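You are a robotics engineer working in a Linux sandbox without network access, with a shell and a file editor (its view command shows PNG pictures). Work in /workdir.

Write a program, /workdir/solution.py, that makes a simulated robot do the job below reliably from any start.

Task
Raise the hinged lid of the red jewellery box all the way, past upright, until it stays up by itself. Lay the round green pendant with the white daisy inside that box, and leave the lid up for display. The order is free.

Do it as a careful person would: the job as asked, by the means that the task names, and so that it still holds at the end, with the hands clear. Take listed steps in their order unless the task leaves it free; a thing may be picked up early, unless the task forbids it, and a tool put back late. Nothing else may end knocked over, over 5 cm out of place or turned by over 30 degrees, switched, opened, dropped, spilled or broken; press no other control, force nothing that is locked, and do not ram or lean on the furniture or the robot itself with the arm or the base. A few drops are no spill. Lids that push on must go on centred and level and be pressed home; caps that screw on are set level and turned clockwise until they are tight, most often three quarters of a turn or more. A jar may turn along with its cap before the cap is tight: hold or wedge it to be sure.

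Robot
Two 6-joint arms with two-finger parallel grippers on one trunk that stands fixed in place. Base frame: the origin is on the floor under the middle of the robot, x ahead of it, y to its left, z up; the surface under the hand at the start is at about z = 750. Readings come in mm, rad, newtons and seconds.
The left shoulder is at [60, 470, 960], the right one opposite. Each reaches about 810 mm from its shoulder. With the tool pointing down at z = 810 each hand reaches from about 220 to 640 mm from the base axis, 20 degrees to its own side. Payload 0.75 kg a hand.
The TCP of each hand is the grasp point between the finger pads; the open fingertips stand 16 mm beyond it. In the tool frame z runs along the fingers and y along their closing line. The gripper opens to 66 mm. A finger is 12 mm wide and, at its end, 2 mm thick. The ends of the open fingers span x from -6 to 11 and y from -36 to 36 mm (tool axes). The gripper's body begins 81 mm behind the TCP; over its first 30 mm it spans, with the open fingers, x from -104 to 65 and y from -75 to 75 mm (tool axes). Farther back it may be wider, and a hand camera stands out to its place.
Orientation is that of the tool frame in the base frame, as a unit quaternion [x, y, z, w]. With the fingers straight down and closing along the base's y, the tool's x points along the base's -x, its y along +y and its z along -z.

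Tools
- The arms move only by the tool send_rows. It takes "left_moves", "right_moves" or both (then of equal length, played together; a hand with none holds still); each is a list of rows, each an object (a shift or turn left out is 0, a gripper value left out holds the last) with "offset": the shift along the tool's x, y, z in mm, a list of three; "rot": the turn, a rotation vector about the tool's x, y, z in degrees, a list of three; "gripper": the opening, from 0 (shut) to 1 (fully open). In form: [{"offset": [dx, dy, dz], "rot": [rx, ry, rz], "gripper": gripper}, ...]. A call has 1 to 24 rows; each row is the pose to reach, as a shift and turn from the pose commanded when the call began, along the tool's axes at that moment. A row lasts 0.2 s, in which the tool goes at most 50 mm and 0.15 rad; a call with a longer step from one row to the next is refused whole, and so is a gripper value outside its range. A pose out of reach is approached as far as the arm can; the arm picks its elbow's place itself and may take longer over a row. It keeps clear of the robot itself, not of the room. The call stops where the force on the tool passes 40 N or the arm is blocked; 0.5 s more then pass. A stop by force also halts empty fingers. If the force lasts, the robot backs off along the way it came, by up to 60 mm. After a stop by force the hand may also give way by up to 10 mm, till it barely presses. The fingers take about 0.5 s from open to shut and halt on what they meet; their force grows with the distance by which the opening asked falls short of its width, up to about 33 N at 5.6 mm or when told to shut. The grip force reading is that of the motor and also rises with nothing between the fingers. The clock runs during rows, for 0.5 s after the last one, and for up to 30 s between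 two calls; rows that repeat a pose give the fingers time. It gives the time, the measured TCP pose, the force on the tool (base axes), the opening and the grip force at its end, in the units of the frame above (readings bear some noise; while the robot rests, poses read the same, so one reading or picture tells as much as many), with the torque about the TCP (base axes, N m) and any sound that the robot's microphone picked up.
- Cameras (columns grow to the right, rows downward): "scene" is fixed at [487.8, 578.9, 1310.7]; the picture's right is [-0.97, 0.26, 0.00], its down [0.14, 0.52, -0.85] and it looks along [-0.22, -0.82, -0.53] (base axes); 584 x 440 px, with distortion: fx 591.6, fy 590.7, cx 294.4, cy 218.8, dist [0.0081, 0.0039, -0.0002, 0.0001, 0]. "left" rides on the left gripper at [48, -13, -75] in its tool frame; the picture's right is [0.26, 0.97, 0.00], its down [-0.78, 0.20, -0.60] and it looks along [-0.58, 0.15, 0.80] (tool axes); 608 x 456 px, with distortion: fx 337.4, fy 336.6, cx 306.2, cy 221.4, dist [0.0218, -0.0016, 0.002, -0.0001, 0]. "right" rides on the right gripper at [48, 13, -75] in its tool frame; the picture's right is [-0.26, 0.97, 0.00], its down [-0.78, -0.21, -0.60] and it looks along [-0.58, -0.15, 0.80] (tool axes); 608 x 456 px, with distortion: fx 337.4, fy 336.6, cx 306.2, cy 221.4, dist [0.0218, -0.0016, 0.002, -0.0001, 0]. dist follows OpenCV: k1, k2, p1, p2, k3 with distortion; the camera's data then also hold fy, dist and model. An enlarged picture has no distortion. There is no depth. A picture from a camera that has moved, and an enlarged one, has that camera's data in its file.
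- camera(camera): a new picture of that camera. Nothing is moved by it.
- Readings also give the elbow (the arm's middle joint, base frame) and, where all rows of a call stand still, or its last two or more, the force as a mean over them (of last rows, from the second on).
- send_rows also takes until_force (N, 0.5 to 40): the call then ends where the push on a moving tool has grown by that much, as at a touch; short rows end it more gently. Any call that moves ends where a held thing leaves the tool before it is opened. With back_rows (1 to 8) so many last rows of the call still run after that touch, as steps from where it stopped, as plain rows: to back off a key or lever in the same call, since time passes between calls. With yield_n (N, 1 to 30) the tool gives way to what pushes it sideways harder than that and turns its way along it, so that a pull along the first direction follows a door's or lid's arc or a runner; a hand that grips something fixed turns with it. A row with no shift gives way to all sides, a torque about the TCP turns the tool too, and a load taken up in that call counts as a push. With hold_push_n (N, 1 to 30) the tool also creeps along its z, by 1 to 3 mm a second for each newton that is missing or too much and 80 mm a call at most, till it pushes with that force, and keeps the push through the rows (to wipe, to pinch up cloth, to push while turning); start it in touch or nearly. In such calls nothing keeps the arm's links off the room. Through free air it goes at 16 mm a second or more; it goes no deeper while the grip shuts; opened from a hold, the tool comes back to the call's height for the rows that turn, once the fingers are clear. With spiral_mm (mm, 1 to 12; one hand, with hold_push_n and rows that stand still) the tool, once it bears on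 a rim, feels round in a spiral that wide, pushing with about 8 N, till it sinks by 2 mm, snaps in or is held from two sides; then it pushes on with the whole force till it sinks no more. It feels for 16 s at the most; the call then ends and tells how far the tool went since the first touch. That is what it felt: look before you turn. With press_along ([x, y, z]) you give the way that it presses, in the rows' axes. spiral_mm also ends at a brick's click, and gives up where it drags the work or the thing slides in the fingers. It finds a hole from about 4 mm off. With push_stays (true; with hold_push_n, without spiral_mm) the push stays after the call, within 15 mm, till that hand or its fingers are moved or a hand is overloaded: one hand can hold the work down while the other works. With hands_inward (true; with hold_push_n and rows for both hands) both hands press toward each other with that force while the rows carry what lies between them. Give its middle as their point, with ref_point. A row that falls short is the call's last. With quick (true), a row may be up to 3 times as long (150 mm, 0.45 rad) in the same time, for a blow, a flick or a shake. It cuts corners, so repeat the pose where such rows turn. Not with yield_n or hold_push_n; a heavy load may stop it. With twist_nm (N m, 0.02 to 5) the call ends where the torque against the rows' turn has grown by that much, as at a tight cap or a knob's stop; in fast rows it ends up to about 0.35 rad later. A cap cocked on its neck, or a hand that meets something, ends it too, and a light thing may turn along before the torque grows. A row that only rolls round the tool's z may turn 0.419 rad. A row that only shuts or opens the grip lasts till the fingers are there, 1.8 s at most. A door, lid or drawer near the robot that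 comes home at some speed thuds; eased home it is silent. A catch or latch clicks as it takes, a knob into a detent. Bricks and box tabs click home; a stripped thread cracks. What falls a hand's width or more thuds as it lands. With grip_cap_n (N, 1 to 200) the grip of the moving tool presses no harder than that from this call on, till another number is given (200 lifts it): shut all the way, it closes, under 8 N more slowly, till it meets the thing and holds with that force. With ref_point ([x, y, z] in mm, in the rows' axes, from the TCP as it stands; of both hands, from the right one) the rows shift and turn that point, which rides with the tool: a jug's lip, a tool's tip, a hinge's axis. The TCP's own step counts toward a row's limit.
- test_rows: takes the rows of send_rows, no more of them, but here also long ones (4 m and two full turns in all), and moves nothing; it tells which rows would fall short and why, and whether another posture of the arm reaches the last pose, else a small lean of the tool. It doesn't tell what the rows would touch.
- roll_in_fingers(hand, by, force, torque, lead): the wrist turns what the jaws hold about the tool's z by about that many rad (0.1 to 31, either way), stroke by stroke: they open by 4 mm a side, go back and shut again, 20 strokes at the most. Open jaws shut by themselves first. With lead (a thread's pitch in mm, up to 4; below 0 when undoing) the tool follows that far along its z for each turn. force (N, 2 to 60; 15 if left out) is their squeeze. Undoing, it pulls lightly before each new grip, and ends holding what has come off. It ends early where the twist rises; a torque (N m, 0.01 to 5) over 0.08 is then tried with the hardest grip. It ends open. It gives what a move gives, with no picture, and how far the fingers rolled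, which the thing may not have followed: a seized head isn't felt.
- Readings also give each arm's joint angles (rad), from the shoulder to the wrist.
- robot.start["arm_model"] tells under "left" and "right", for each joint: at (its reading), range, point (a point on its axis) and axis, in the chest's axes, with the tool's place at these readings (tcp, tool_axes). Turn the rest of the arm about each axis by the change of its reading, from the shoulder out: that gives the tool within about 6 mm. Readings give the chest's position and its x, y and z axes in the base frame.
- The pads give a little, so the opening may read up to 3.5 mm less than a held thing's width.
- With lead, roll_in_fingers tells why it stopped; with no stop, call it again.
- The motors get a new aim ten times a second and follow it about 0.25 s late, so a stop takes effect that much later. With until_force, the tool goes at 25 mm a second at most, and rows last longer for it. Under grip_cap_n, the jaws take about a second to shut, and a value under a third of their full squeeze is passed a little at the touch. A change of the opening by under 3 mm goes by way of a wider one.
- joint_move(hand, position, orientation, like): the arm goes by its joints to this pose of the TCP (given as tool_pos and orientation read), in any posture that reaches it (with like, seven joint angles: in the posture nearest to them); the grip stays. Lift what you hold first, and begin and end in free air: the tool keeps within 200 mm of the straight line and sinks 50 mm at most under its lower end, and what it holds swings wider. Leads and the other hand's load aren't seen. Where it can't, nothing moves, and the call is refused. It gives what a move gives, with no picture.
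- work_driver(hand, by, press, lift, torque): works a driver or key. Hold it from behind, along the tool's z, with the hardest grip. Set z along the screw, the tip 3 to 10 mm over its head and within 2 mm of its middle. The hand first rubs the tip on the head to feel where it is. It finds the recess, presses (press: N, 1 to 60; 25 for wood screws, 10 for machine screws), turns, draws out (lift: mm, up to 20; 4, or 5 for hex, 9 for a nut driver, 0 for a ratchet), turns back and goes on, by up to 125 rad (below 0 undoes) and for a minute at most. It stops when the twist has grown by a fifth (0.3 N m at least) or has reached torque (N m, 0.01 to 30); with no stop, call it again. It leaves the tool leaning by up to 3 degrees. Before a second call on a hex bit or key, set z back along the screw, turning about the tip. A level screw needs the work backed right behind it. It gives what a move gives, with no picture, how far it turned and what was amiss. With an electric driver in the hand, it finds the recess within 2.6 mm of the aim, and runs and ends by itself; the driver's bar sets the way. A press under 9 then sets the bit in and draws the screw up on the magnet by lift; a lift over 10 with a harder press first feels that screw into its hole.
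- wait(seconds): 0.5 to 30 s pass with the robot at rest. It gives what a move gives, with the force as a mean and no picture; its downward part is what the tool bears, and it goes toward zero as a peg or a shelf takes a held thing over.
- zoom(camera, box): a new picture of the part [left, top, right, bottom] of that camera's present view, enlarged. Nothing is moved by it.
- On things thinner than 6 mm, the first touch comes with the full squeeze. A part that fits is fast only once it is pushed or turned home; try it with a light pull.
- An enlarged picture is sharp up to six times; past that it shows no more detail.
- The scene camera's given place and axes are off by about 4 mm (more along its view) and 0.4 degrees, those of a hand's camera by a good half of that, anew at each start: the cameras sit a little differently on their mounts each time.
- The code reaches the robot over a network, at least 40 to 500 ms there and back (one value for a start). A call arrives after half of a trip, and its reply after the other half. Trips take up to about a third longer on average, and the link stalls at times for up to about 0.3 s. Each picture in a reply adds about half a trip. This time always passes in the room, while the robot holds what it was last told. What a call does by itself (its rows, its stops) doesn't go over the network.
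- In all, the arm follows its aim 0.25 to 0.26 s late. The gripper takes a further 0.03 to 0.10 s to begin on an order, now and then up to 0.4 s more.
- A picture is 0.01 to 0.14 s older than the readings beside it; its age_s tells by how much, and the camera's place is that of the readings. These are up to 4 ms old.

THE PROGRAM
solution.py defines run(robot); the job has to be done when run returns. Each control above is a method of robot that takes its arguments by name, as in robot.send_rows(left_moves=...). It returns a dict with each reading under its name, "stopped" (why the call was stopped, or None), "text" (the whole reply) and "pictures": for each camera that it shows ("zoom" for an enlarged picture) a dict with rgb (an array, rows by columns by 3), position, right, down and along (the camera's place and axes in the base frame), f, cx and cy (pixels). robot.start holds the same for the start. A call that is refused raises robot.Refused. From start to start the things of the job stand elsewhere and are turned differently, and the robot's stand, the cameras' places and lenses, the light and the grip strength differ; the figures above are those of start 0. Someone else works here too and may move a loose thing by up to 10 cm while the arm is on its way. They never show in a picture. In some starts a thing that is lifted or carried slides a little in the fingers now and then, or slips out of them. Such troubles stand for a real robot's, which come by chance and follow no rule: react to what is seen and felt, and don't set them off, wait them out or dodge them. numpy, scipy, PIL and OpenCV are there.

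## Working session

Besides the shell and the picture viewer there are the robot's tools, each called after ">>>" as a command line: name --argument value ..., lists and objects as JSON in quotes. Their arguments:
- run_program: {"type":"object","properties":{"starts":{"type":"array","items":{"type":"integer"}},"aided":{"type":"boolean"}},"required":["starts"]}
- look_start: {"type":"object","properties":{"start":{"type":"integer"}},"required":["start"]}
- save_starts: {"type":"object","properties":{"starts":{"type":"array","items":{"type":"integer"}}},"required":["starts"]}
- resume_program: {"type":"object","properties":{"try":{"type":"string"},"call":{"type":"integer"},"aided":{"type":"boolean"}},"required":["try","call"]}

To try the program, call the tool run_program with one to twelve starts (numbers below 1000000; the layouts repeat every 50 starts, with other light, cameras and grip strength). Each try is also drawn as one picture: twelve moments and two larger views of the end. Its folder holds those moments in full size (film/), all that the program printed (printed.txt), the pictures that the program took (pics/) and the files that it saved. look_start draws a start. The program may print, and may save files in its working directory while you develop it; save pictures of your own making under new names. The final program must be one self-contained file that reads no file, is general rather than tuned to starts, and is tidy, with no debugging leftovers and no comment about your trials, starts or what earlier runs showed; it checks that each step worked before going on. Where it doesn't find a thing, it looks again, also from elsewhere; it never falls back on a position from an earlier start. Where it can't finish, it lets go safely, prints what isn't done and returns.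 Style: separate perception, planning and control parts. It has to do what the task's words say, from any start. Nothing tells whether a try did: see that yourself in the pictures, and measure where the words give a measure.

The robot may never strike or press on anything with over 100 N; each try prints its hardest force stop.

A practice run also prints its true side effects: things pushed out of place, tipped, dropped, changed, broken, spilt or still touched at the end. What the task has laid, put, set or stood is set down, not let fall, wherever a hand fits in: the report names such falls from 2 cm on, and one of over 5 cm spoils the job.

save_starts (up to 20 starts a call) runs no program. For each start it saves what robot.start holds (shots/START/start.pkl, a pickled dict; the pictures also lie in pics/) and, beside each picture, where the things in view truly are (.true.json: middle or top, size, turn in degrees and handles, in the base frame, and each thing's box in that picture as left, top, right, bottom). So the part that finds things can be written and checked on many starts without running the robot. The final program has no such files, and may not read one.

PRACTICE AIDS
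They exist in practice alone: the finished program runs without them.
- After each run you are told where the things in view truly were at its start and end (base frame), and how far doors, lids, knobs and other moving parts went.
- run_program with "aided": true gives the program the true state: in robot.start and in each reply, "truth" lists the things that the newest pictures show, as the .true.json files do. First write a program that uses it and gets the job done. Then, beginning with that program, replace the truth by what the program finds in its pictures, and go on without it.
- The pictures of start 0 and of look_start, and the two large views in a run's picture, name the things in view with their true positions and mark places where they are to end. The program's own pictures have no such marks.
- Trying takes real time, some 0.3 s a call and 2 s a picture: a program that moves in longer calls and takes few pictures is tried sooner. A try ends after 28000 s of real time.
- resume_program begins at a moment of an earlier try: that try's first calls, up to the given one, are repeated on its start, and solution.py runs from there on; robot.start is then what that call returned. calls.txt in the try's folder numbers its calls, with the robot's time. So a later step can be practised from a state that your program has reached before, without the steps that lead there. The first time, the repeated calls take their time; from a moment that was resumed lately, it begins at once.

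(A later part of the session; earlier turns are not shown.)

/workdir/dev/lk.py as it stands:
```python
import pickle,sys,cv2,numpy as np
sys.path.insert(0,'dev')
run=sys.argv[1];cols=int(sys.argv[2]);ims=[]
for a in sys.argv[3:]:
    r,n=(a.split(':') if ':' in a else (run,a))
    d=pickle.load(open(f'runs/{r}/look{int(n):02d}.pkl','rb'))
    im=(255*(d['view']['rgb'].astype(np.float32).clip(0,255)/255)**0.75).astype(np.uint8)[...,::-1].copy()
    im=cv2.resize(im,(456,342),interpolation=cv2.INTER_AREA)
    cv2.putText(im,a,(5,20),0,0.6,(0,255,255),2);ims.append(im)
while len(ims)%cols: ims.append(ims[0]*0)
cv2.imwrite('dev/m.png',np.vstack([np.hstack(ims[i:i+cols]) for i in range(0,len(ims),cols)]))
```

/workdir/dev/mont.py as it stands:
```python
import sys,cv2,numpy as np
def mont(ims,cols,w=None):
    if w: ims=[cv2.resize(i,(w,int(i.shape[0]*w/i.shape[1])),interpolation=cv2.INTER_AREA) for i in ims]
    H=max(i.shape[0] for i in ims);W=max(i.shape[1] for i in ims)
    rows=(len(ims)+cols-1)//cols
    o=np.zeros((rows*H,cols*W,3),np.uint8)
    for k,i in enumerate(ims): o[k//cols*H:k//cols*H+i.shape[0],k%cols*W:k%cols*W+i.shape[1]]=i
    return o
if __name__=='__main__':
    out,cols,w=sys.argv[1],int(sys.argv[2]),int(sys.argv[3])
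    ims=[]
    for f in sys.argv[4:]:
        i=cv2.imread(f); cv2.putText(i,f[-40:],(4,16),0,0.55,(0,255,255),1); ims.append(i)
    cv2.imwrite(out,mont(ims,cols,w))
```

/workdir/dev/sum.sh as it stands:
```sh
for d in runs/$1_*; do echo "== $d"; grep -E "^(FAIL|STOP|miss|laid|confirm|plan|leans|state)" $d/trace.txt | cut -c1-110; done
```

```bash
cd /workdir && cat src/f_job.py
```

```text
# --------------------------------------------------------------------------
# The job
# --------------------------------------------------------------------------

class Job:
    """Takes the step that is due, checks it, and recovers when it fails."""

    MAX_STEPS = 30

    def __init__(self, robot):
        self.robot = robot
        self.arms = [Arm(robot, hand) for hand in SIDE]
        self.world = World()
        self.arm = None
        self.box_measured_by = None
        self.box_lost = True
        self.lid_pushes = 0
        self.picked_at = None
        self.confirmed = False

    def Z(self, X, w=70):  #DEV
        v=View(self.robot.start["pictures"]["scene"]); c=v.pixels(X,v.pose)[0]; c=np.clip(c,[w,w*.75],[583-w,439-w*.75]); self.robot.zoom(camera='scene',box=[int(c[0]-w),int(c[1]-w*.75),int(c[0]+w),int(c[1]+w*.75)])  #DEV

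    # Moving about

    def travel(self, goal, arm=None):
        """Brings the empty hand to a pose in free air."""
        arm = arm or self.arm
        for _ in range(2):
            if not arm.command_known:
                arm.jump(shifted(arm.tool, [0, 0, 5]))
            far = np.linalg.norm(difference(goal, arm.tool)[:2]) > 120
            levels = TABLE_Z + np.array([100 if far else 0, 100, 140, 190])
            arm.follow(plan_route(arm.tool, goal, levels, self.world.room, 12), 150, FULL_GAP)
            if np.linalg.norm(difference(goal, arm.tool)[:3]) < 10:
                return
            arm.command_known = False
        raise Failure(f"the {arm.hand} hand did not get to its place")

    def park(self, arm):
        goal = parking_pose(arm.hand)
        if np.linalg.norm(difference(goal, arm.tool)[:3]) > 30:
            self.travel(goal, arm)

    def use(self, arm):
        """Makes this the working hand; the other one goes aside."""
        if arm is not self.arm:
            self.park(next(other for other in self.arms if other is not arm))
            self.arm = arm

    def nearest_arms(self, point):
        return sorted(self.arms, key=lambda arm: np.linalg.norm(point - arm.kinematics.shoulder))

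    # Looking

    def scene_view(self):
        view = View(self.robot.camera(camera="scene")["pictures"]["scene"])
        return view, view.pose

    def hand_view(self, arm, place):
        self.use(arm)
        self.travel(plan_view(self.world, arm.kinematics, place, 90, 170))
        return arm.look(), arm.eye.camera(arm.joints)

    def views(self):
        """Pictures of the table from one place after another, with their cameras' poses."""
        here = self.arm and self.arm.tip
        if self.arm:
            yield self.hand_view(self.arm, here)
        yield self.scene_view()
        for arm in sorted(self.arms, key=lambda arm: arm is self.arm):
            places = [np.array([x, y * SIDE[arm.hand], TABLE_Z]) for x, y in SEARCH_PLACES]
            for place in places if self.box_lost else [self.world.box[:3, 3]] + places:
                yield self.hand_view(arm, place)
        self.park(self.arm)
        yield self.scene_view()

    def search(self, wanted):
        """Looks for the box or the pendant, and notes the other if that is lost too."""
        world = self.world
        for view, camera in self.views():
            if self.box_lost and (sight := find_box(view, camera)):
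                world.box, world.lid_angle = sight.pose, sight.angle
                self.box_lost, self.box_measured_by = False, None
            if world.pendant is None and (seen := find_pendant(view, camera, TABLE_Z + PENDANT_THICKNESS)):
                world.pendant = seen.middle - [0, 0, PENDANT_THICKNESS]
            if not self.box_lost and (wanted == "box" or world.pendant is not None):
                return
        raise Failure(f"the {wanted} is nowhere to be seen")

    def look_at_box(self, angle_spread=1.0, view=None):
        """Measures the box and its lid from the working hand; returns its shift."""
        arm, world = self.arm, self.world
        view = view or arm.look()
        sight = arm.eye.see_box(view, arm.joints, world.lid_angle, angle_spread)
        if sight is None:
            guess = find_box(view, arm.eye.camera(arm.joints))
            box, angle = (guess.pose, guess.angle) if guess else (world.box, world.lid_angle)
            arm.eye.expect_box(box, (25, 25, 10))
            sight = arm.eye.see_box(view, arm.joints, angle, 10)
        if sight is None:
            self.box_lost = True
            raise Failure("the box is not where it was")
        shift = np.linalg.norm(difference(sight.pose, world.box))
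        world.box, world.lid_angle = sight.pose, sight.angle
        return shift

    def look_at_pendant(self, view=None):
        """Measures the pendant from the working hand; returns its shift."""
        arm, world = self.arm, self.world
        before, world.pendant = world.pendant, None
        level = FLOOR_HEIGHT if world.within_box(before) else 0
        face = arm.eye.see_pendant(view or arm.look(), arm.joints, level)
        if face is None:
            raise Failure("the pendant is not where it was")
        world.pendant = face - [0, 0, PENDANT_THICKNESS]
        return np.linalg.norm(world.pendant - before)

    def inspect_box(self, angle_spread=1.0, distance=100):
        """Measures the box from above, which also gauges the working hand."""
        arm, world = self.arm, self.world
        if self.box_measured_by is not arm:
            arm.eye.expect_box(world.box)
        self.travel(plan_view(world, arm.kinematics, world.box[:3, 3], distance))
        view = arm.look()
        self.look_at_box(angle_spread, view)
        self.box_measured_by = arm
        return view

    def inspect_pendant(self):
        """Measures the pendant, and what lies around it, from above."""
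        arm, world = self.arm, self.world
        self.travel(plan_view(world, arm.kinematics, world.pendant, 60))
        view = arm.look()
        self.look_at_pendant(view)
        camera = arm.eye.camera(arm.joints)
        view.hidden |= box_region(view, camera, world.box, world.lid_angle, 8)
        clutter = find_clutter(view, camera, world.pendant)
        world.clutter = clutter[np.linalg.norm(clutter - world.pendant, axis=1) > PENDANT_RADIUS + 5]

    # Steps

    def reach_for_lid(self):
        """Picks the hand for the lid; returns its leans along the lid's arc."""
        self.use(self.nearest_arms(self.world.box[:3, 3])[0])
        if self.box_measured_by is not self.arm:
            self.inspect_box(1 if self.world.lid_angle < 5 else 6)
        leans = plan_swing(self.world, self.arm.kinematics)
        if leans is None:
            raise Failure("the lid is out of reach")
        trace("leans", leans, self.world.lid_angle)
        return leans

    def raise_lid(self):
        """Pinches the tab lightly from both sides and follows its arc to the stop."""
        leans = self.reach_for_lid()
        arm, world = self.arm, self.world

        def pinch():
            return tab_pose(world.box, world.lid_angle, leans)

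        def check():
            if self.look_at_box(0.3 if world.lid_angle < 3 else 1) > 8:
                raise Failure("the box has moved")

        self.travel(backed_off(pinch(), 22, 22))
        check()
        arm.follow([backed_off(pinch(), 1.5, 0)], 30, TAB_GAP)
        check()
        arm.settle(pinch())
        arm.relax()
        arm.set_gap(0, 2.5, 6)
        if not arm.holds(2 * TAB[1][1]):
            raise Failure("the tab is not between the fingers")
        spot = apply(inverse(world.box @ lid_pose(world.lid_angle)) @ arm.tool, PINCH)
        angles = np.arange(LID_STOP + 2, world.lid_angle, -3)[::-1]
        world.lid_angle, self.box_measured_by = LID_STOP - 10, None
        arm.follow([tab_pose(world.box, angle, leans, spot) for angle in angles], 50)
        arm.set_gap(TAB_GAP)
        arm.follow([backed_off(arm.tool, -2, 16), backed_off(arm.tool, 35, 28)], 30)
        self.inspect_box(6)

    def push_lid(self):
        """Eases a lid that already stands up back against its stop."""
        lean = max(self.reach_for_lid()[-1], 35)
        arm, world = self.arm, self.world
        self.travel(backed_off(push_pose(world.box, world.lid_angle, lean), 30, 0))
        if self.look_at_box() > 8:
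            raise Failure("the box has moved")
        home = push_pose(world.box, LID_STOP + 2, lean)
        arm.follow([home], 20)
        arm.follow([backed_off(home, 35, 0)], 20)
        self.lid_pushes += 1
        self.inspect_box(4)

    def lid_is_up(self):
        """Whether the lid is at its stop. One that was pushed may read a little lower."""
        return self.world.lid_angle > LID_STOP - 2 - 2.5 * min(self.lid_pushes, 2)

    def plan_transfer(self, arms):
        """The first of these arms that can deliver the pendant, else relay it."""
        takers = [arm.kinematics for arm in self.arms]
        for relay, arm in product((False, True), arms):
            transfer = (plan_relay(self.world, arm.kinematics, takers) if relay
                        else plan_delivery(self.world, arm.kinematics))
            if transfer:
                trace("plan", arm.hand, *transfer.grasp, *transfer.placing)
                return arm, transfer
        return arms[0], None

    def move_pendant(self):
        """Brings the pendant into the box, or first to a handier place."""
        world = self.world
        arm, _ = self.plan_transfer(self.nearest_arms(world.pendant))
        self.use(arm)
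        if self.box_measured_by is not arm:
            self.inspect_box()
        self.inspect_pendant()
        _, transfer = self.plan_transfer([arm])
        if transfer is None:
            self.pull_out()
            return
        grasp, placing = transfer
        self.take(grasp)
        if placing.in_box:
            self.lay_in_box(placing, grasp.lean)
        else:
            goal = world.box @ rim_pose(placing.spot, placing.yaw, grasp.lean)
            self.carry(goal, OVER_TABLE)
            self.lay(goal)

    def pull_out(self):
        """Slides the pendant away from the base plate with the shut fingertips."""
        arm, world = self.arm, self.world
        press = plan_pull(world, arm.kinematics)
        if press is None:
            raise Failure("the pendant is out of reach")
        self.travel(shifted(press, [35, 0, 25]))
        before = world.pendant
        if self.look_at_pendant() > 10:
            raise Failure("the pendant has moved")
        press = shifted(press, world.pendant - before)
        arm.set_gap(0)
        arm.follow([shifted(press, shift) for shift in
                    ([0, 0, 5], [0, 0, -4.5], [PULL, 0, -4.5], [PULL, 0, 25])], 20)
        world.pendant = world.pendant + [PULL, 0, 0]

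    def take(self, grasp):
        """Sets the fingertips on the table on both sides of the pendant and lifts it."""
        arm, world = self.arm, self.world

        def goal():
            return rim_pose(world.pendant, grasp.yaw, grasp.lean)

        def check():
            if self.look_at_pendant() > 10:
                raise Failure("the pendant has moved")

        self.travel(backed_off(goal(), 0, 20))
        check()
        world.missed_yaws.append(grasp.yaw)
        allowance = np.zeros(3)
        for _ in range(3):
            arm.follow([shifted(goal(), allowance + [0, 0, 5.5])], 25, APPROACH_GAP)
            check()
            arm.settle(shifted(goal(), allowance + [0, 0, 5]), 2)
            arm.touch_down(shifted(goal(), allowance))
            check()
            miss = apply(goal(), FINGERTIP) - arm.tip
            trace("miss", miss @ turn([0, 0, grasp.yaw]))
            if (np.abs(miss @ turn([0, 0, grasp.yaw])) < [2.5, 4.5, 2]).all():
                break
            allowance += miss * [0.5, 0.5, 0]
            arm.follow([shifted(arm.tool, [0, 0, 12])], 25)
        else:
            raise Failure("the fingers did not come down around the pendant")
        arm.set_gap(0, 20, 4)
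        if not arm.holds(2 * PENDANT_RADIUS):
            raise Failure("the fingers missed the pendant")
        self.picked_at = arm.tool
        world.missed_yaws.clear()

    def carry(self, goal, height):
        """Brings the pendant above a pose, to this height over the table."""
        arm = self.arm
        above = at_height(goal, self.picked_at[2, 3] + height)
        levels = self.picked_at[2, 3] + np.array([OVER_TABLE, OVER_RIM, 100, 140])
        arm.follow(plan_route(arm.tool, above, levels, self.world.room_for_load, 5), 70)
        if not arm.holds(2 * PENDANT_RADIUS):
            raise Failure("the pendant slipped out")

    def lay(self, goal):
        """Sets the pendant down before letting go, and draws the hand up."""
        arm = self.arm
        arm.settle(shifted(goal, [0, 0, arm.tool[2, 3] - goal[2, 3]]), 3)
        arm.touch_down(goal)
        trace("laid", difference(goal, arm.tool))
        arm.look()  #DEV
        if arm.tool[2, 3] > goal[2, 3] + 12:
            raise Failure("something is in the way of setting the pendant down")
        arm.set_gap(RELEASE_GAP)
        self.picked_at = None
        self.world.pendant = arm.tip
        arm.follow([backed_off(arm.tool, 8, 45)], 30)

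    def lay_in_box(self, placing, lean):
        """Checks the box once more from close by, and lays the pendant on its floor."""
        world = self.world

        def goal():
            return world.box @ rim_pose(placing.spot, placing.yaw, lean)

        for _ in range(3):
            self.carry(backed_off(goal(), 110, 0), OVER_RIM)
            if self.look_at_box() < 10:
                self.carry(goal(), OVER_RIM)
                self.lay(goal())
                return
            placing = plan_placing(world, self.arm.kinematics, lean)
            if placing is None:
                break
        raise Failure("the box has moved")

    def confirm(self):
        """Looks into the box: the pendant must lie flat on its floor, and the lid be up."""
        world = self.world
        self.look_at_pendant(self.inspect_box(3, 60))
        trace("confirm", apply(inverse(world.box), world.pendant), world.lid_angle)
        self.confirmed = self.lid_is_up() and world.within_box(world.pendant)

    def step(self):
        world = self.world
        if self.box_lost:
            self.search("box")
        elif world.lid_angle < 88:
            self.raise_lid()
        elif not self.lid_is_up():
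            self.push_lid()
        elif world.pendant is None:
            self.search("pendant")
        elif not world.within_box(world.pendant):
            self.move_pendant()
        else:
            self.confirm()

    def recover(self):
        """Lets go of what the hand holds, safely, and lifts the hand clear."""
        arm = self.arm
        if self.picked_at is not None and arm.holds(2 * PENDANT_RADIUS):
            self.carry(self.picked_at, OVER_TABLE)
            self.lay(self.picked_at)
        elif self.picked_at is not None:
            self.picked_at = self.world.pendant = None
            arm.look(); self.Z(arm.tip, 80)  #DEV
        elif 5 < arm.gap < RELEASE_GAP - 1:
            arm.set_gap(arm.gap + 6)
        if arm.tip[2] < TABLE_Z + 160:
            arm.follow([backed_off(arm.tool, 0, max(20, TABLE_Z + 60 - arm.tip[2]))], 50)

    def work(self):
        problems, failed = [], False
        for _ in range(self.MAX_STEPS):
            try:
                if failed and self.arm:
                    self.recover()
                failed = False
                self.step()
            except (Failure, self.robot.Refused) as problem:
                print(problem)
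                trace("FAIL", problem)
                problems.append(str(problem))
                failed = True
            if self.confirmed or (failed and problems[-3:] == problems[-1:] * 3):
                break
        if failed and self.arm:
            self.recover()
        self.park(self.arm)
        print("done" if self.confirmed else "NOT DONE")


def run(robot):
    Job(robot).work()
```

```bash
cd /workdir && sh dev/sum.sh 014; ls runs/014_start4 runs/014_start4/pics; grep -E "^(box|look|FAIL)" runs/014_start30/trace.txt | cut -c1-170
```

```text
== runs/014_start11
leans [30.0 45.0 25.0] -0.36
plan right 45.22 20 46.17 [8.0 4.0 5.0] 40 True
plan right 45.80 20 47.43 [8.0 4.0 5.0] 40 True
miss [-2.3 -0.3 -0.5]
FAIL dev drop 1
FAIL the pendant is nowhere to be seen
FAIL the pendant is nowhere to be seen
FAIL the pendant is nowhere to be seen
== runs/014_start2
leans [30.0 45.0 25.0] 0.41
plan right 65.41 20 40.01 [8.0 8.0 5.0] 40 True
plan right 63.97 20 44.63 [8.0 8.0 5.0] 40 True
miss [-1.2 1.8 -0.2]
FAIL dev drop 1
FAIL the pendant is not where it was
FAIL the pendant is not where it was
FAIL the pendant is not where it was
== runs/014_start30
leans [30.0 45.0 30.0] -0.99
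plan left -62.40 20 28.25 [8.0 -4.0 5.0] -40 True
plan left -63.37 20 37.72 [8.0 -4.0 5.0] -40 True
miss [-3.9 -0.6 -0.4]
miss [0.4 -0.2 -0.2]
FAIL the box is not where it was
laid [-0.8 -0.1 0.6 0.2 0.3 -0.1]
leans [30.0 45.0 30.0] 104.56
plan left -63.37 20 39.75 [8.0 -4.0 5.0] -40 True
plan left -63.47 20 40.62 [8.0 -4.0 5.0] -40 True
miss [-4.2 -0.2 -0.5]
miss [-0.4 -0.5 -0.1]
FAIL the box is not where it was
STOP [336.6 34.6 787.0] 19.10 [8.4 -12.8 -4.5]
FAIL stopped in row 11 (left hand): the held thing left the tool; the commanded pose is now the measured one
plan left -27.51 20 33.34 [8.0 -4.0 5.0] -40 True
plan left -27.56 20 32.99 [8.0 -8.0 5.0] -40 True
miss [-0.6 -0.2 0.3]
STOP [348.3 84.1 798.4] 4.30 [-6.5 11.8 2.3]
FAIL stopped in row 9 (left hand): the held thing left the tool; the commanded pose is now the measured one
plan left -27.58 20 32.14 [8.0 -8.0 5.0] -40 True
plan left -27.46 20 31.12 [8.0 -8.0 5.0] -40 True
miss [-3.1 1.1 -0.0]
miss [0.6 -0.0 0.1]
FAIL the box is not where it was
laid [-3.4 3.6 -0.7 0.7 0.5 0.1]
plan left -27.38 20 25.34 [8.0 -4.0 5.0] -40 True
plan left -27.51 20 27.00 [8.0 -4.0 5.0] -40 True
miss [-3.1 1.7 -0.1]
miss [-0.5 1.3 -0.1]
FAIL the box is not where it was
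STOP [339.5 31.6 754.1] 19.30 [0.1 -1.1 0.1]
FAIL stopped in row 6 (left hand): the held thing left the tool; the commanded pose is now the measured one
plan left -27.96 20 26.15 [8.0 -4.0 5.0] -40 True
plan left -27.86 20 27.12 [8.0 -4.0 5.0] -40 True
miss [-1.3 1.2 -0.1]
STOP [347.9 66.4 797.9] 19.90 [-6.5 11.6 3.2]
FAIL stopped in row 8 (left hand): the held thing left the tool; the commanded pose is now the measured one
plan left -15.18 20 27.46 [8.0 -4.0 5.0] -40 True
plan left -15.10 20 26.91 [8.0 -4.0 5.0] -40 True
miss [-3.1 2.7 -0.0]
miss [1.2 -0.7 0.4]
STOP [355.4 109.6 796.5] 4.00 [-6.9 11.7 2.4]
FAIL stopped in row 9 (left hand): the held thing left the tool; the commanded pose is now the measured one
plan left -15.28 20 28.29 [8.0 -4.0 5.0] -40 True
plan left -15.23 20 27.81 [8.0 -4.0 5.0] -40 True
miss [-0.6 1.3 0.0]
FAIL dev drop 1
FAIL the pendant is not where it was
FAIL the pendant is not where it was
FAIL the pendant is not where it was
== runs/014_start4
leans [30.0 45.0 25.0] -0.04
plan right 54.66 20 39.96 [8.0 4.0 5.0] 40 True
plan right 53.73 20 41.90 [6.0 4.0 5.0] 40 True
FAIL the pendant is not where it was
plan right 55.51 20 31.60 [6.0 4.0 5.0] 40 True
plan right 55.24 20 32.78 [6.0 4.0 5.0] 40 True
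miss [-3.8 -0.2 -0.6]
miss [1.2 1.3 -0.0]
FAIL dev drop 1
plan right 75.25 20 45.02 [8.0 4.0 5.0] 40 True
FAIL the pendant is not where it was
FAIL the pendant is nowhere to be seen
FAIL the pendant is nowhere to be seen
FAIL the pendant is nowhere to be seen
== runs/014_start7
leans [30.0 50.0 50.0] -0.20
plan right 41.23 20 50.41 [8.0 8.0 5.0] 40 True
plan right 41.36 20 52.70 [8.0 8.0 5.0] 40 True
miss [-2.4 0.1 -0.7]
FAIL dev drop 1
FAIL the pendant is not where it was
FAIL the pendant is not where it was
FAIL the pendant is not where it was
== runs/014_start9
leans [30.0 45.0 25.0] 0.48
leans [30.0 45.0 25.0] 102.77
plan left -66.47 20 24.53 [8.0 -8.0 5.0] -40 True
plan left -66.62 20 20.57 [8.0 -8.0 5.0] -40 True
miss [-3.6 -1.8 -0.2]
miss [-0.7 -0.2 -0.1]
FAIL dev drop 1
plan left 58.71 20 11.90 [8.0 -4.0 5.0] -40 True
FAIL the pendant is not where it was
plan left -41.37 20 12.28 [8.0 -4.0 5.0] -40 True
FAIL the pendant is not where it was
plan left -41.38 20 12.40 [8.0 -4.0 5.0] -40 True
FAIL the pendant is not where it was
runs/014_start4:
calls.txt
film
film.png
lag.pkl
look00.pkl
look01.pkl
look02.pkl
look03.pkl
look04.pkl
look05.pkl
look06.pkl
look07.pkl
look08.pkl
look09.pkl
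look10.pkl
look11.pkl
look12.pkl
look13.pkl
look14.pkl
look15.pkl
look16.pkl
look17.pkl
look18.pkl
look19.pkl
look20.pkl
look21.pkl
look22.pkl
look23.pkl
look24.pkl
look25.pkl
look26.pkl
look27.pkl
look28.pkl
look29.pkl
look30.pkl
look31.pkl
look32.pkl
look33.pkl
look34.pkl
look35.pkl
look36.pkl
look37.pkl
look38.pkl
look39.pkl
look40.pkl
look41.pkl
look42.pkl
look43.pkl
look44.pkl
look45.pkl
look46.pkl
look47.pkl
look48.pkl
look49.pkl
look50.pkl
pics
printed.txt
solution.py
trace.txt

runs/014_start4/pics:
000_left.json
000_left.png
000_right.json
000_right.png
000_scene.json
000_scene.png
001_scene.json
001_scene.png
007_left.json
007_left.png
010_left.json
010_left.png
013_left.json
013_left.png
026_left.json
026_left.png
030_right.json
030_right.png
032_right.json
032_right.png
035_right.json
035_right.png
039_right.json
039_right.png
041_right.json
041_right.png
044_right.json
044_right.png
046_right.json
046_right.png
051_right.json
051_right.png
055_right.json
055_right.png
060_right.json
060_right.png
064_right.json
064_right.png
068_right.json
068_right.png
069_zoom.json
069_zoom.png
073_right.json
073_right.png
074_scene.json
074_scene.png
076_right.json
076_right.png
080_right.json
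080_right.png
081_scene.json
081_scene.png
085_left.json
085_left.png
087_left.json
087_left.png
090_left.json
090_left.png
092_left.json
092_left.png
095_left.json
095_left.png
099_right.json
099_right.png
101_right.json
101_right.png
103_right.json
103_right.png
106_right.json
106_right.png
108_right.json
108_right.png
110_scene.json
110_scene.png
112_right.json
112_right.png
113_scene.json
113_scene.png
116_left.json
116_left.png
119_left.json
119_left.png
121_left.json
121_left.png
123_left.json
123_left.png
126_left.json
126_left.png
129_right.json
129_right.png
132_right.json
132_right.png
134_right.json
134_right.png
136_right.json
136_right.png
139_right.json
139_right.png
141_scene.json
141_scene.png
143_right.json
143_right.png
144_scene.json
144_scene.png
147_left.json
147_left.png
149_left.json
149_left.png
152_left.json
152_left.png
154_left.json
154_left.png
156_left.json
156_left.png
160_right.json
160_right.png
162_right.json
162_right.png
164_right.json
164_right.png
167_right.json
167_right.png
169_right.json
169_right.png
171_scene.json
171_scene.png
172_zoom.json
172_zoom.png
look 0 left 11.00 [372.6 139.7 854.3]
box 0.83 0.95 2.62 -0.99 0 [0.5 0.2 0.1 -1.5 1.8 -4.4 436.3 69.6 0.9 750.0] [0.1 -0.0 -0.0 0.0 0.1 -0.0]
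look 1 left 15.80 [357.9 66.9 804.9]
box 0.96 0.99 2.09 -0.59 78 [-0.1 0.1 -0.0 -0.7 2.6 -5.7 434.6 72.3 0.6 749.9] [0.2 -0.1 -0.1 0.0 0.0 0.1]
look 2 left 19.00 [376.5 70.7 783.6]
box 0.98 1.00 1.67 -0.20 60 [-0.1 0.0 0.1 -0.5 2.6 -5.8 434.0 73.1 0.5 749.1] [0.1 -0.1 0.2 0.0 0.2 0.0]
look 3 left 46.80 [365.9 146.4 853.4]
box 0.93 1.00 2.09 104.55 97 [0.2 0.0 0.1 -0.4 2.8 -5.8 435.6 72.8 0.9 749.7] [-0.0 0.0 -0.5 -0.1 0.1 -0.1]
look 4 left 50.30 [302.7 7.6 854.9]
look 5 left 53.40 [318.4 -45.6 772.4]
look 6 left 56.20 [317.8 -44.3 758.3]
look 7 left 63.40 [320.7 -47.2 752.2]
look 8 left 68.00 [317.9 -42.6 757.3]
look 9 left 75.20 [318.3 -43.2 751.7]
look 10 left 83.30 [360.6 137.3 791.9]
box 0.68 1.00 0.62 104.30 0 [0.2 -0.1 0.3 -0.5 2.7 -5.7 436.3 74.1 0.6 749.2] [-0.1 -0.0 -0.1 -0.0 0.0 0.0]
box 0.65 1.00 0.39 104.31 0 [0.2 -0.1 0.2 -0.5 2.8 -5.8 440.3 74.2 -1.1 749.2] [0.0 -0.0 0.1 0.0 -0.0 -0.0]
FAIL the box is not where it was
look 11 left 97.60 [318.1 -44.0 751.2]
look 12 left 107.50 [311.6 50.6 919.6]
look 13 left 113.70 [363.4 148.4 853.4]
box 0.67 0.97 5.73 -2.56 0 [0.2 0.2 -0.3 -0.5 2.6 -5.7 441.4 68.1 0.7 747.3] [-0.1 0.1 3.1 -0.3 -0.3 0.0]
box 0.93 1.00 1.06 104.56 96 [0.2 -0.1 0.2 -0.4 2.8 -5.9 435.1 73.8 0.9 749.8] [0.0 0.0 -0.4 -0.1 0.1 -0.0]
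look 14 left 128.10 [497.3 74.4 907.3]
box 1.00 0.99 1.02 104.34 84 [0.1 -0.1 0.1 -0.3 2.9 -6.0 435.2 73.2 0.5 750.3] [0.0 0.1 -0.1 -0.0 0.0 0.1]
look 15 left 131.20 [517.3 73.6 886.4]
box 0.96 0.99 0.41 104.42 61 [0.1 -0.1 0.1 -0.3 2.9 -6.0 435.2 73.3 0.3 750.2] [-0.0 -0.0 -0.1 -0.0 -0.0 0.0]
look 16 left 154.10 [366.6 145.8 852.9]
box 0.91 1.00 1.89 104.51 96 [0.2 -0.1 0.2 -0.3 2.9 -6.1 438.2 71.4 0.7 750.4] [-0.0 0.0 -0.1 -0.1 0.1 -0.1]
look 17 left 167.80 [291.0 9.4 855.7]
look 18 left 170.80 [316.8 -44.7 773.6]
look 19 left 173.70 [318.0 -45.7 759.4]
look 20 left 180.90 [319.3 -48.1 752.9]
look 21 left 185.30 [318.4 -43.4 759.4]
look 22 left 195.60 [318.1 -44.6 752.5]
look 23 left 203.90 [363.0 135.5 793.7]
box 0.67 1.00 0.69 104.46 0 [0.3 -0.2 0.2 -0.4 2.9 -6.1 439.4 72.4 0.4 750.3] [-0.1 -0.0 0.0 -0.0 0.0 0.0]
box 0.65 1.00 0.57 104.71 0 [0.2 -0.2 0.2 -0.4 2.9 -6.1 443.9 72.4 -1.5 750.2] [0.0 -0.0 0.2 0.0 -0.1 -0.0]
FAIL the box is not where it was
FAIL stopped in row 11 (left hand): the held thing left the tool; the commanded pose is now the measured one
look 24 left 209.60 [337.5 34.6 786.9]
look 25 left 216.40 [291.4 103.0 918.4]
look 26 left 220.80 [370.5 145.8 854.8]
box 0.91 1.00 1.17 104.84 97 [0.2 -0.2 0.2 -0.3 2.9 -6.2 438.2 71.8 0.6 750.7] [0.0 0.0 -0.3 -0.2 0.1 -0.0]
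look 27 left 223.60 [300.2 92.8 852.6]
look 28 left 227.20 [333.7 40.0 773.2]
look 29 left 229.90 [334.0 41.0 757.8]
look 30 left 235.60 [334.4 41.5 751.9]
FAIL stopped in row 9 (left hand): the held thing left the tool; the commanded pose is now the measured one
look 31 left 241.70 [347.3 84.2 797.7]
look 32 left 248.20 [296.8 151.1 918.2]
look 33 left 251.00 [300.6 90.6 855.1]
look 34 left 254.60 [335.9 39.0 772.8]
look 35 left 257.50 [335.6 38.7 759.1]
look 36 left 266.20 [337.8 37.9 752.2]
look 37 left 270.70 [335.1 41.0 757.8]
look 38 left 276.20 [334.8 40.7 751.5]
look 39 left 283.40 [362.7 131.7 792.6]
box 0.64 1.00 1.19 104.88 0 [0.3 -0.2 0.4 0.0 2.7 -6.1 440.3 72.6 0.0 749.4] [-0.1 -0.0 0.1 -0.1 0.0 0.0]
box 0.63 1.00 1.20 105.12 0 [0.2 -0.2 0.4 0.0 2.6 -6.2 445.8 69.7 -0.7 749.2] [-0.0 0.0 0.8 -0.0 -0.1 0.0]
FAIL the box is not where it was
look 40 left 296.90 [337.4 37.0 751.9]
look 41 left 307.70 [319.7 128.0 918.8]
look 42 left 311.90 [367.0 145.9 854.0]
box 0.94 1.00 0.73 105.05 95 [0.2 -0.2 0.4 0.1 2.7 -6.2 436.7 71.3 0.9 749.7] [-0.0 0.0 -0.0 -0.1 0.1 -0.0]
look 43 left 319.10 [306.0 86.5 855.8]
look 44 left 322.70 [339.2 33.4 772.4]
look 45 left 325.60 [338.4 35.1 757.5]
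look 46 left 332.80 [340.5 32.8 751.8]
look 47 left 337.30 [337.8 36.0 758.2]
look 48 left 344.50 [338.1 34.4 752.0]
look 49 left 351.40 [360.7 134.4 793.2]
box 0.67 1.00 1.41 104.85 0 [0.3 -0.2 0.5 0.2 2.7 -6.2 438.5 73.1 0.3 749.4] [-0.2 -0.1 -0.1 -0.1 0.1 0.0]
box 0.63 1.00 0.51 104.91 0 [0.2 -0.2 0.5 0.1 2.6 -6.2 441.4 73.1 -0.8 749.3] [-0.0 -0.0 0.2 0.1 -0.1 0.0]
FAIL the box is not where it was
FAIL stopped in row 6 (left hand): the held thing left the tool; the commanded pose is now the measured one
look 50 left 360.00 [340.0 31.7 754.3]
look 51 left 367.80 [293.7 102.9 917.0]
look 52 left 372.40 [365.4 147.5 852.9]
box 0.92 1.00 0.67 104.93 94 [0.3 -0.2 0.5 0.2 2.7 -6.3 436.1 71.4 1.0 749.5] [-0.0 0.0 0.1 -0.0 0.1 -0.0]
look 53 left 380.00 [303.6 82.6 855.0]
look 54 left 383.70 [338.4 29.1 772.2]
look 55 left 386.70 [337.7 30.3 757.2]
look 56 left 392.40 [338.6 29.6 752.0]
FAIL stopped in row 8 (left hand): the held thing left the tool; the commanded pose is now the measured one
look 57 left 398.40 [348.3 65.6 797.7]
look 58 left 404.90 [299.7 133.4 917.9]
look 59 left 407.70 [309.1 111.5 855.1]
look 60 left 411.70 [345.4 62.3 772.7]
look 61 left 414.70 [345.4 63.7 757.8]
look 62 left 421.80 [348.1 60.5 751.6]
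look 63 left 426.40 [345.3 64.8 757.4]
look 64 left 432.10 [344.6 64.9 751.0]
FAIL stopped in row 9 (left hand): the held thing left the tool; the commanded pose is now the measured one
look 65 left 438.40 [355.1 109.2 795.8]
look 66 left 444.90 [301.9 174.9 918.4]
look 67 left 447.60 [308.8 110.6 855.8]
look 68 left 451.80 [345.3 61.4 772.8]
look 69 left 454.60 [345.2 62.3 757.7]
look 70 left 460.30 [345.3 61.8 751.6]
look 71 left 466.70 [360.9 135.5 793.1]
box 0.72 1.00 0.53 104.94 0 [0.3 -0.3 0.6 0.3 2.6 -6.3 436.9 73.0 0.8 749.3] [-0.0 -0.1 0.1 -0.0 -0.0 -0.0]
FAIL dev drop 1
look 72 left 471.70 [388.5 116.1 793.3]
look 73 left 477.10 [328.6 180.2 918.1]
look 74 left 480.00 [396.3 115.6 854.5]
box 0.81 1.00 1.54 105.62 116 [0.3 -0.2 0.6 0.3 2.6 -6.3 436.2 71.6 0.8 749.1] [0.3 0.5 -0.0 -0.0 -0.0 0.1]
FAIL the pendant is not where it was
look 75 left 485.40 [334.7 181.0 917.8]
look 76 left 488.30 [395.5 115.5 854.8]
box 0.82 1.00 0.70 105.88 118 [0.2 -0.2 0.6 0.3 2.6 -6.3 435.8 71.0 0.7 749.2] [0.1 0.2 0.0 -0.1 0.0 0.0]
FAIL the pendant is not where it was
look 77 left 493.50 [331.9 179.2 917.5]
look 78 left 496.50 [396.3 115.3 854.0]
box 0.81 1.00 0.45 106.08 115 [0.2 -0.3 0.6 0.3 2.6 -6.3 435.7 70.8 0.8 749.3] [0.1 0.0 -0.1 -0.1 0.0 0.0]
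FAIL the pendant is not where it was
```

```bash
cd /workdir && python3 dev/lk.py 014_start30 3 10 23 74 014_start4:13 014_start4:14 014_start4:15 014_start4:16 014_start4:17 014_start4:22; grep -E "^(look|FAIL)" runs/014_start4/trace.txt | head -30
```

```text
look 0 left 12.70 [321.6 149.0 853.8]
look 1 left 17.00 [311.6 68.0 806.3]
look 2 left 20.50 [334.4 67.9 785.9]
look 3 left 47.10 [329.5 147.3 852.7]
look 4 right 55.60 [343.2 -16.2 855.4]
look 5 right 58.50 [307.8 -117.4 853.4]
look 6 right 61.60 [348.8 -75.8 774.5]
FAIL the pendant is not where it was
look 7 right 66.80 [294.0 -146.9 917.7]
look 8 right 70.20 [295.8 -170.0 854.0]
look 9 right 73.50 [308.3 -110.1 773.8]
look 10 right 76.60 [309.2 -112.3 758.9]
look 11 right 82.20 [312.1 -109.9 752.8]
look 12 right 86.50 [308.7 -114.0 758.3]
look 13 right 92.10 [310.7 -115.4 752.2]
look 14 right 99.10 [320.2 6.3 794.8]
FAIL dev drop 1
look 15 right 103.50 [343.6 21.2 794.2]
look 16 right 108.70 [299.2 -55.2 917.4]
look 17 right 113.20 [464.8 -179.9 855.5]
FAIL the pendant is not where it was
look 18 right 117.80 [391.1 -232.7 918.5]
look 19 left 125.40 [341.3 131.8 919.3]
look 20 left 129.30 [247.6 89.4 918.4]
look 21 left 132.80 [280.3 286.6 918.8]
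look 22 left 137.80 [381.5 293.4 918.9]
look 23 left 141.40 [436.7 111.8 918.2]
look 24 right 149.80 [348.6 -9.2 919.2]
look 25 right 153.50 [244.4 -89.6 917.7]
look 26 right 156.90 [279.8 -287.2 920.7]
```

View /workdir/dev/m.png

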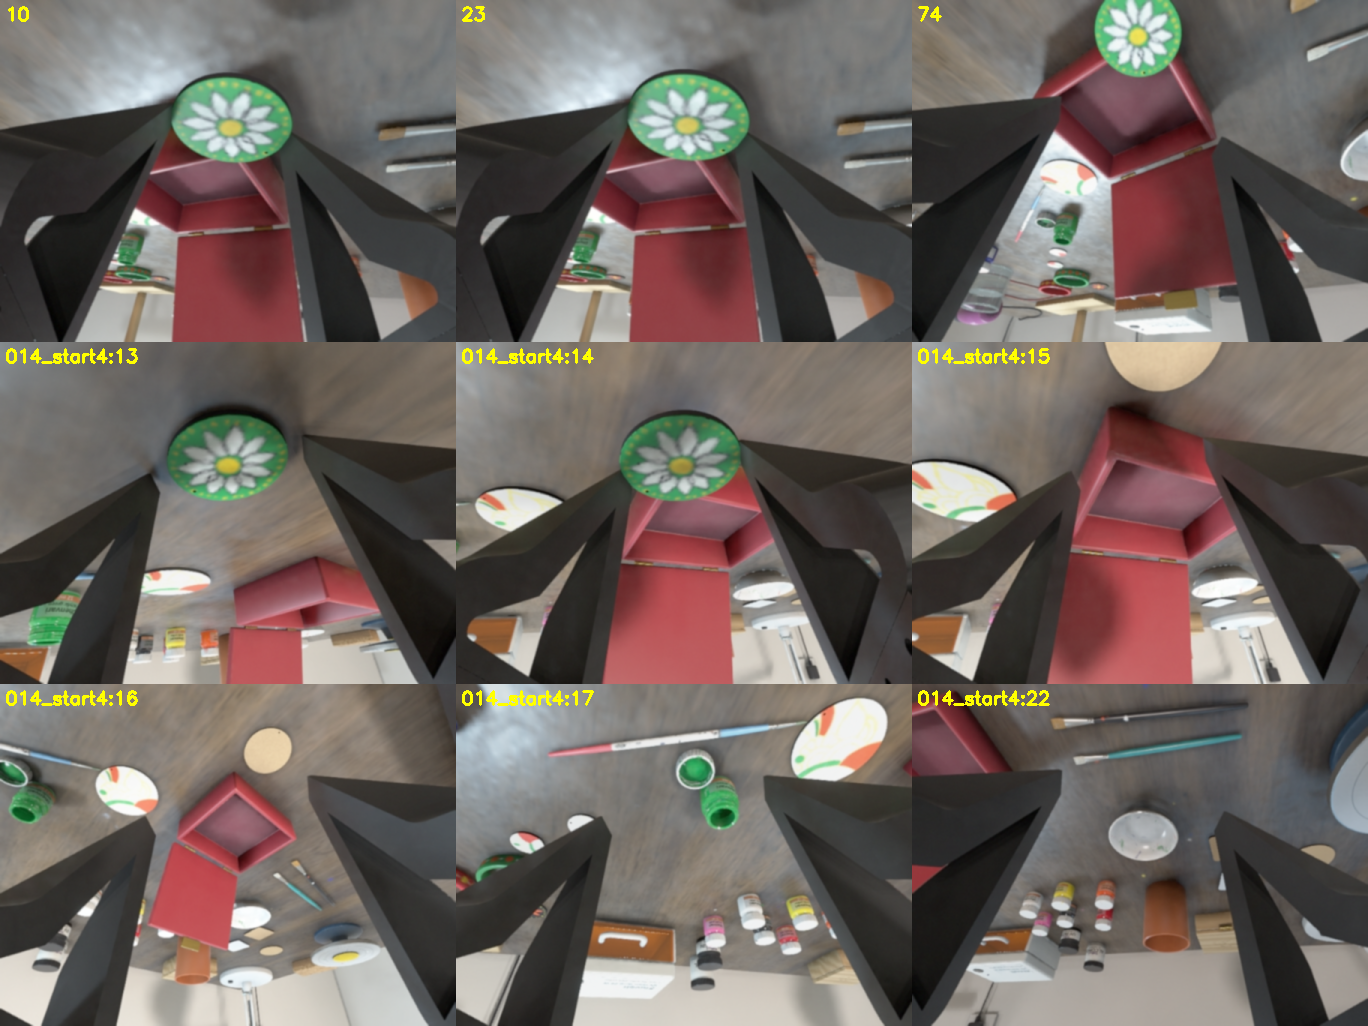

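```bash
cd /workdir && ls runs | tr '\n' ' '; echo; for d in runs/*; do n=$(grep -c "left the tool" $d/printed.txt 2>/dev/null); if [ "$n" != "0" ]; then echo "$d $n"; grep -h -B1 "left the tool" $d/trace.txt $d/printed.txt 2>/dev/null | grep -E "STOP" | cut -c1-100; fi; done
```

```text
003_start0 004_start0 004_start6 004_start8 005_start6 006_start8 007_start0 007_start8 008_start0 008_start1 008_start15 008_start32 009_start15 010_start15 011_start15 012_start15 013_start15 013_start23 013_start24 013_start3 014_start11 014_start2 014_start30 014_start4 014_start7 014_start9 
runs/008_start1 2
runs/013_start23 1
STOP [403.1 71.9 797.0] 23.80 [7.7 10.4 0.4]
runs/013_start3 2
STOP [319.5 -128.1 796.1] 1.10 [-1.8 -0.6 3.2]
STOP [335.0 -70.0 791.7] 0.00 [-0.8 -1.4 -1.2]
runs/014_start30 5
STOP [336.6 34.6 787.0] 19.10 [8.4 -12.8 -4.5]
STOP [348.3 84.1 798.4] 4.30 [-6.5 11.8 2.3]
STOP [339.5 31.6 754.1] 19.30 [0.1 -1.1 0.1]
STOP [347.9 66.4 797.9] 19.90 [-6.5 11.6 3.2]
STOP [355.4 109.6 796.5] 4.00 [-6.9 11.7 2.4]
```

```bash
cd /workdir && for s in 2 7 9 11; do echo == $s; grep -E "^(look|FAIL dev)" runs/014_start$s/trace.txt | grep -A4 "dev drop"; done; python3 dev/mont.py dev/m2.png 3 450 $(for s in 2 7 9 11 30 4; do ls runs/014_start$s/pics/*zoom.png | tail -1; done)
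```

```text
== 2
FAIL dev drop 1
look 10 right 72.90 [365.7 41.2 791.9]
look 11 right 76.80 [321.7 -34.1 916.6]
look 12 right 79.20 [361.6 12.0 853.2]
look 13 right 85.10 [313.5 -65.9 918.6]
== 7
FAIL dev drop 1
look 10 right 67.10 [413.9 -3.1 794.9]
look 11 right 70.90 [358.6 -75.8 917.4]
look 12 right 72.90 [402.7 -30.6 855.5]
look 13 right 76.50 [348.3 -101.9 916.5]
== 9
FAIL dev drop 1
look 13 left 86.70 [396.7 168.3 794.2]
look 14 left 90.60 [330.0 228.4 918.9]
look 15 left 92.70 [365.6 201.3 851.9]
look 16 left 96.60 [328.3 284.9 918.4]
== 11
FAIL dev drop 1
look 10 right 75.50 [333.8 14.6 795.7]
look 11 right 79.80 [290.1 -64.7 918.2]
look 12 left 87.30 [338.2 134.3 916.5]
look 13 left 90.70 [246.0 88.9 919.9]
```

View /workdir/dev/m2.png

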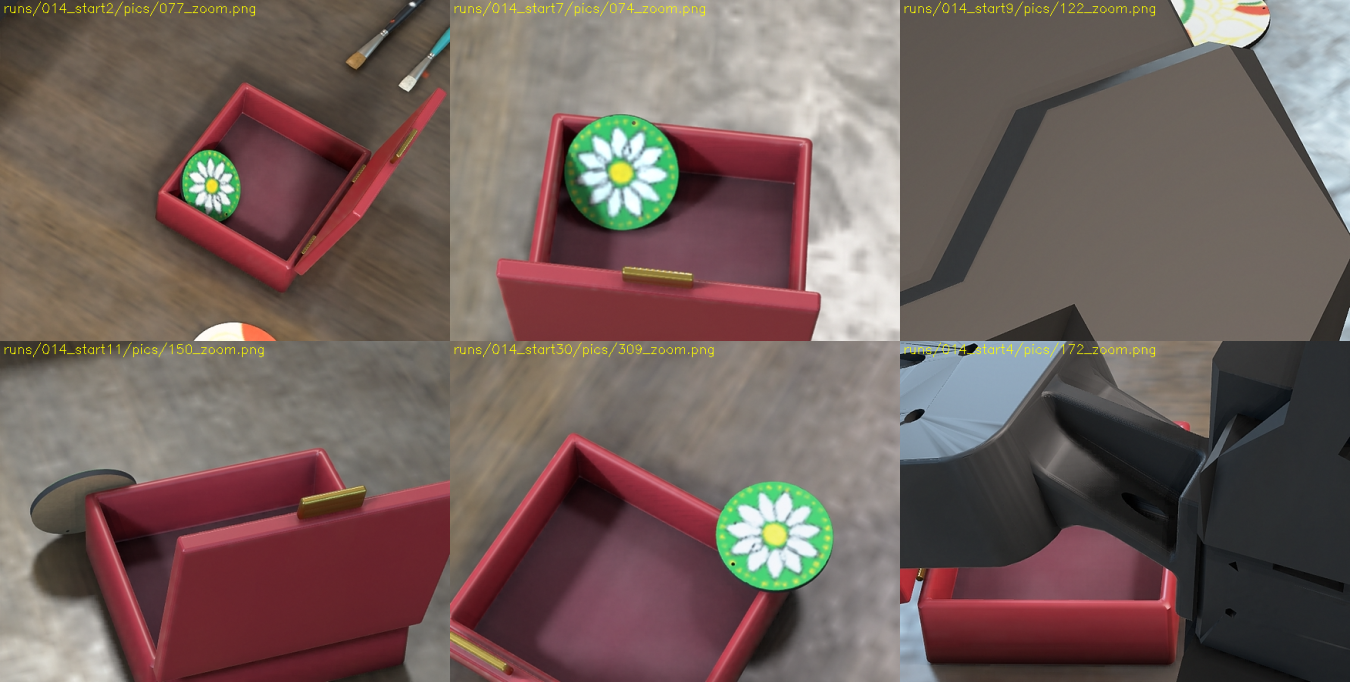

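```bash
cd /workdir && python3 dev/lk.py 014_start2 3 10 11 12 014_start7:10 014_start7:11 014_start7:12 014_start9:13 014_start9:14 014_start9:15 014_start11:10 014_start11:11 014_start30:73
```

```text
(no output)
```

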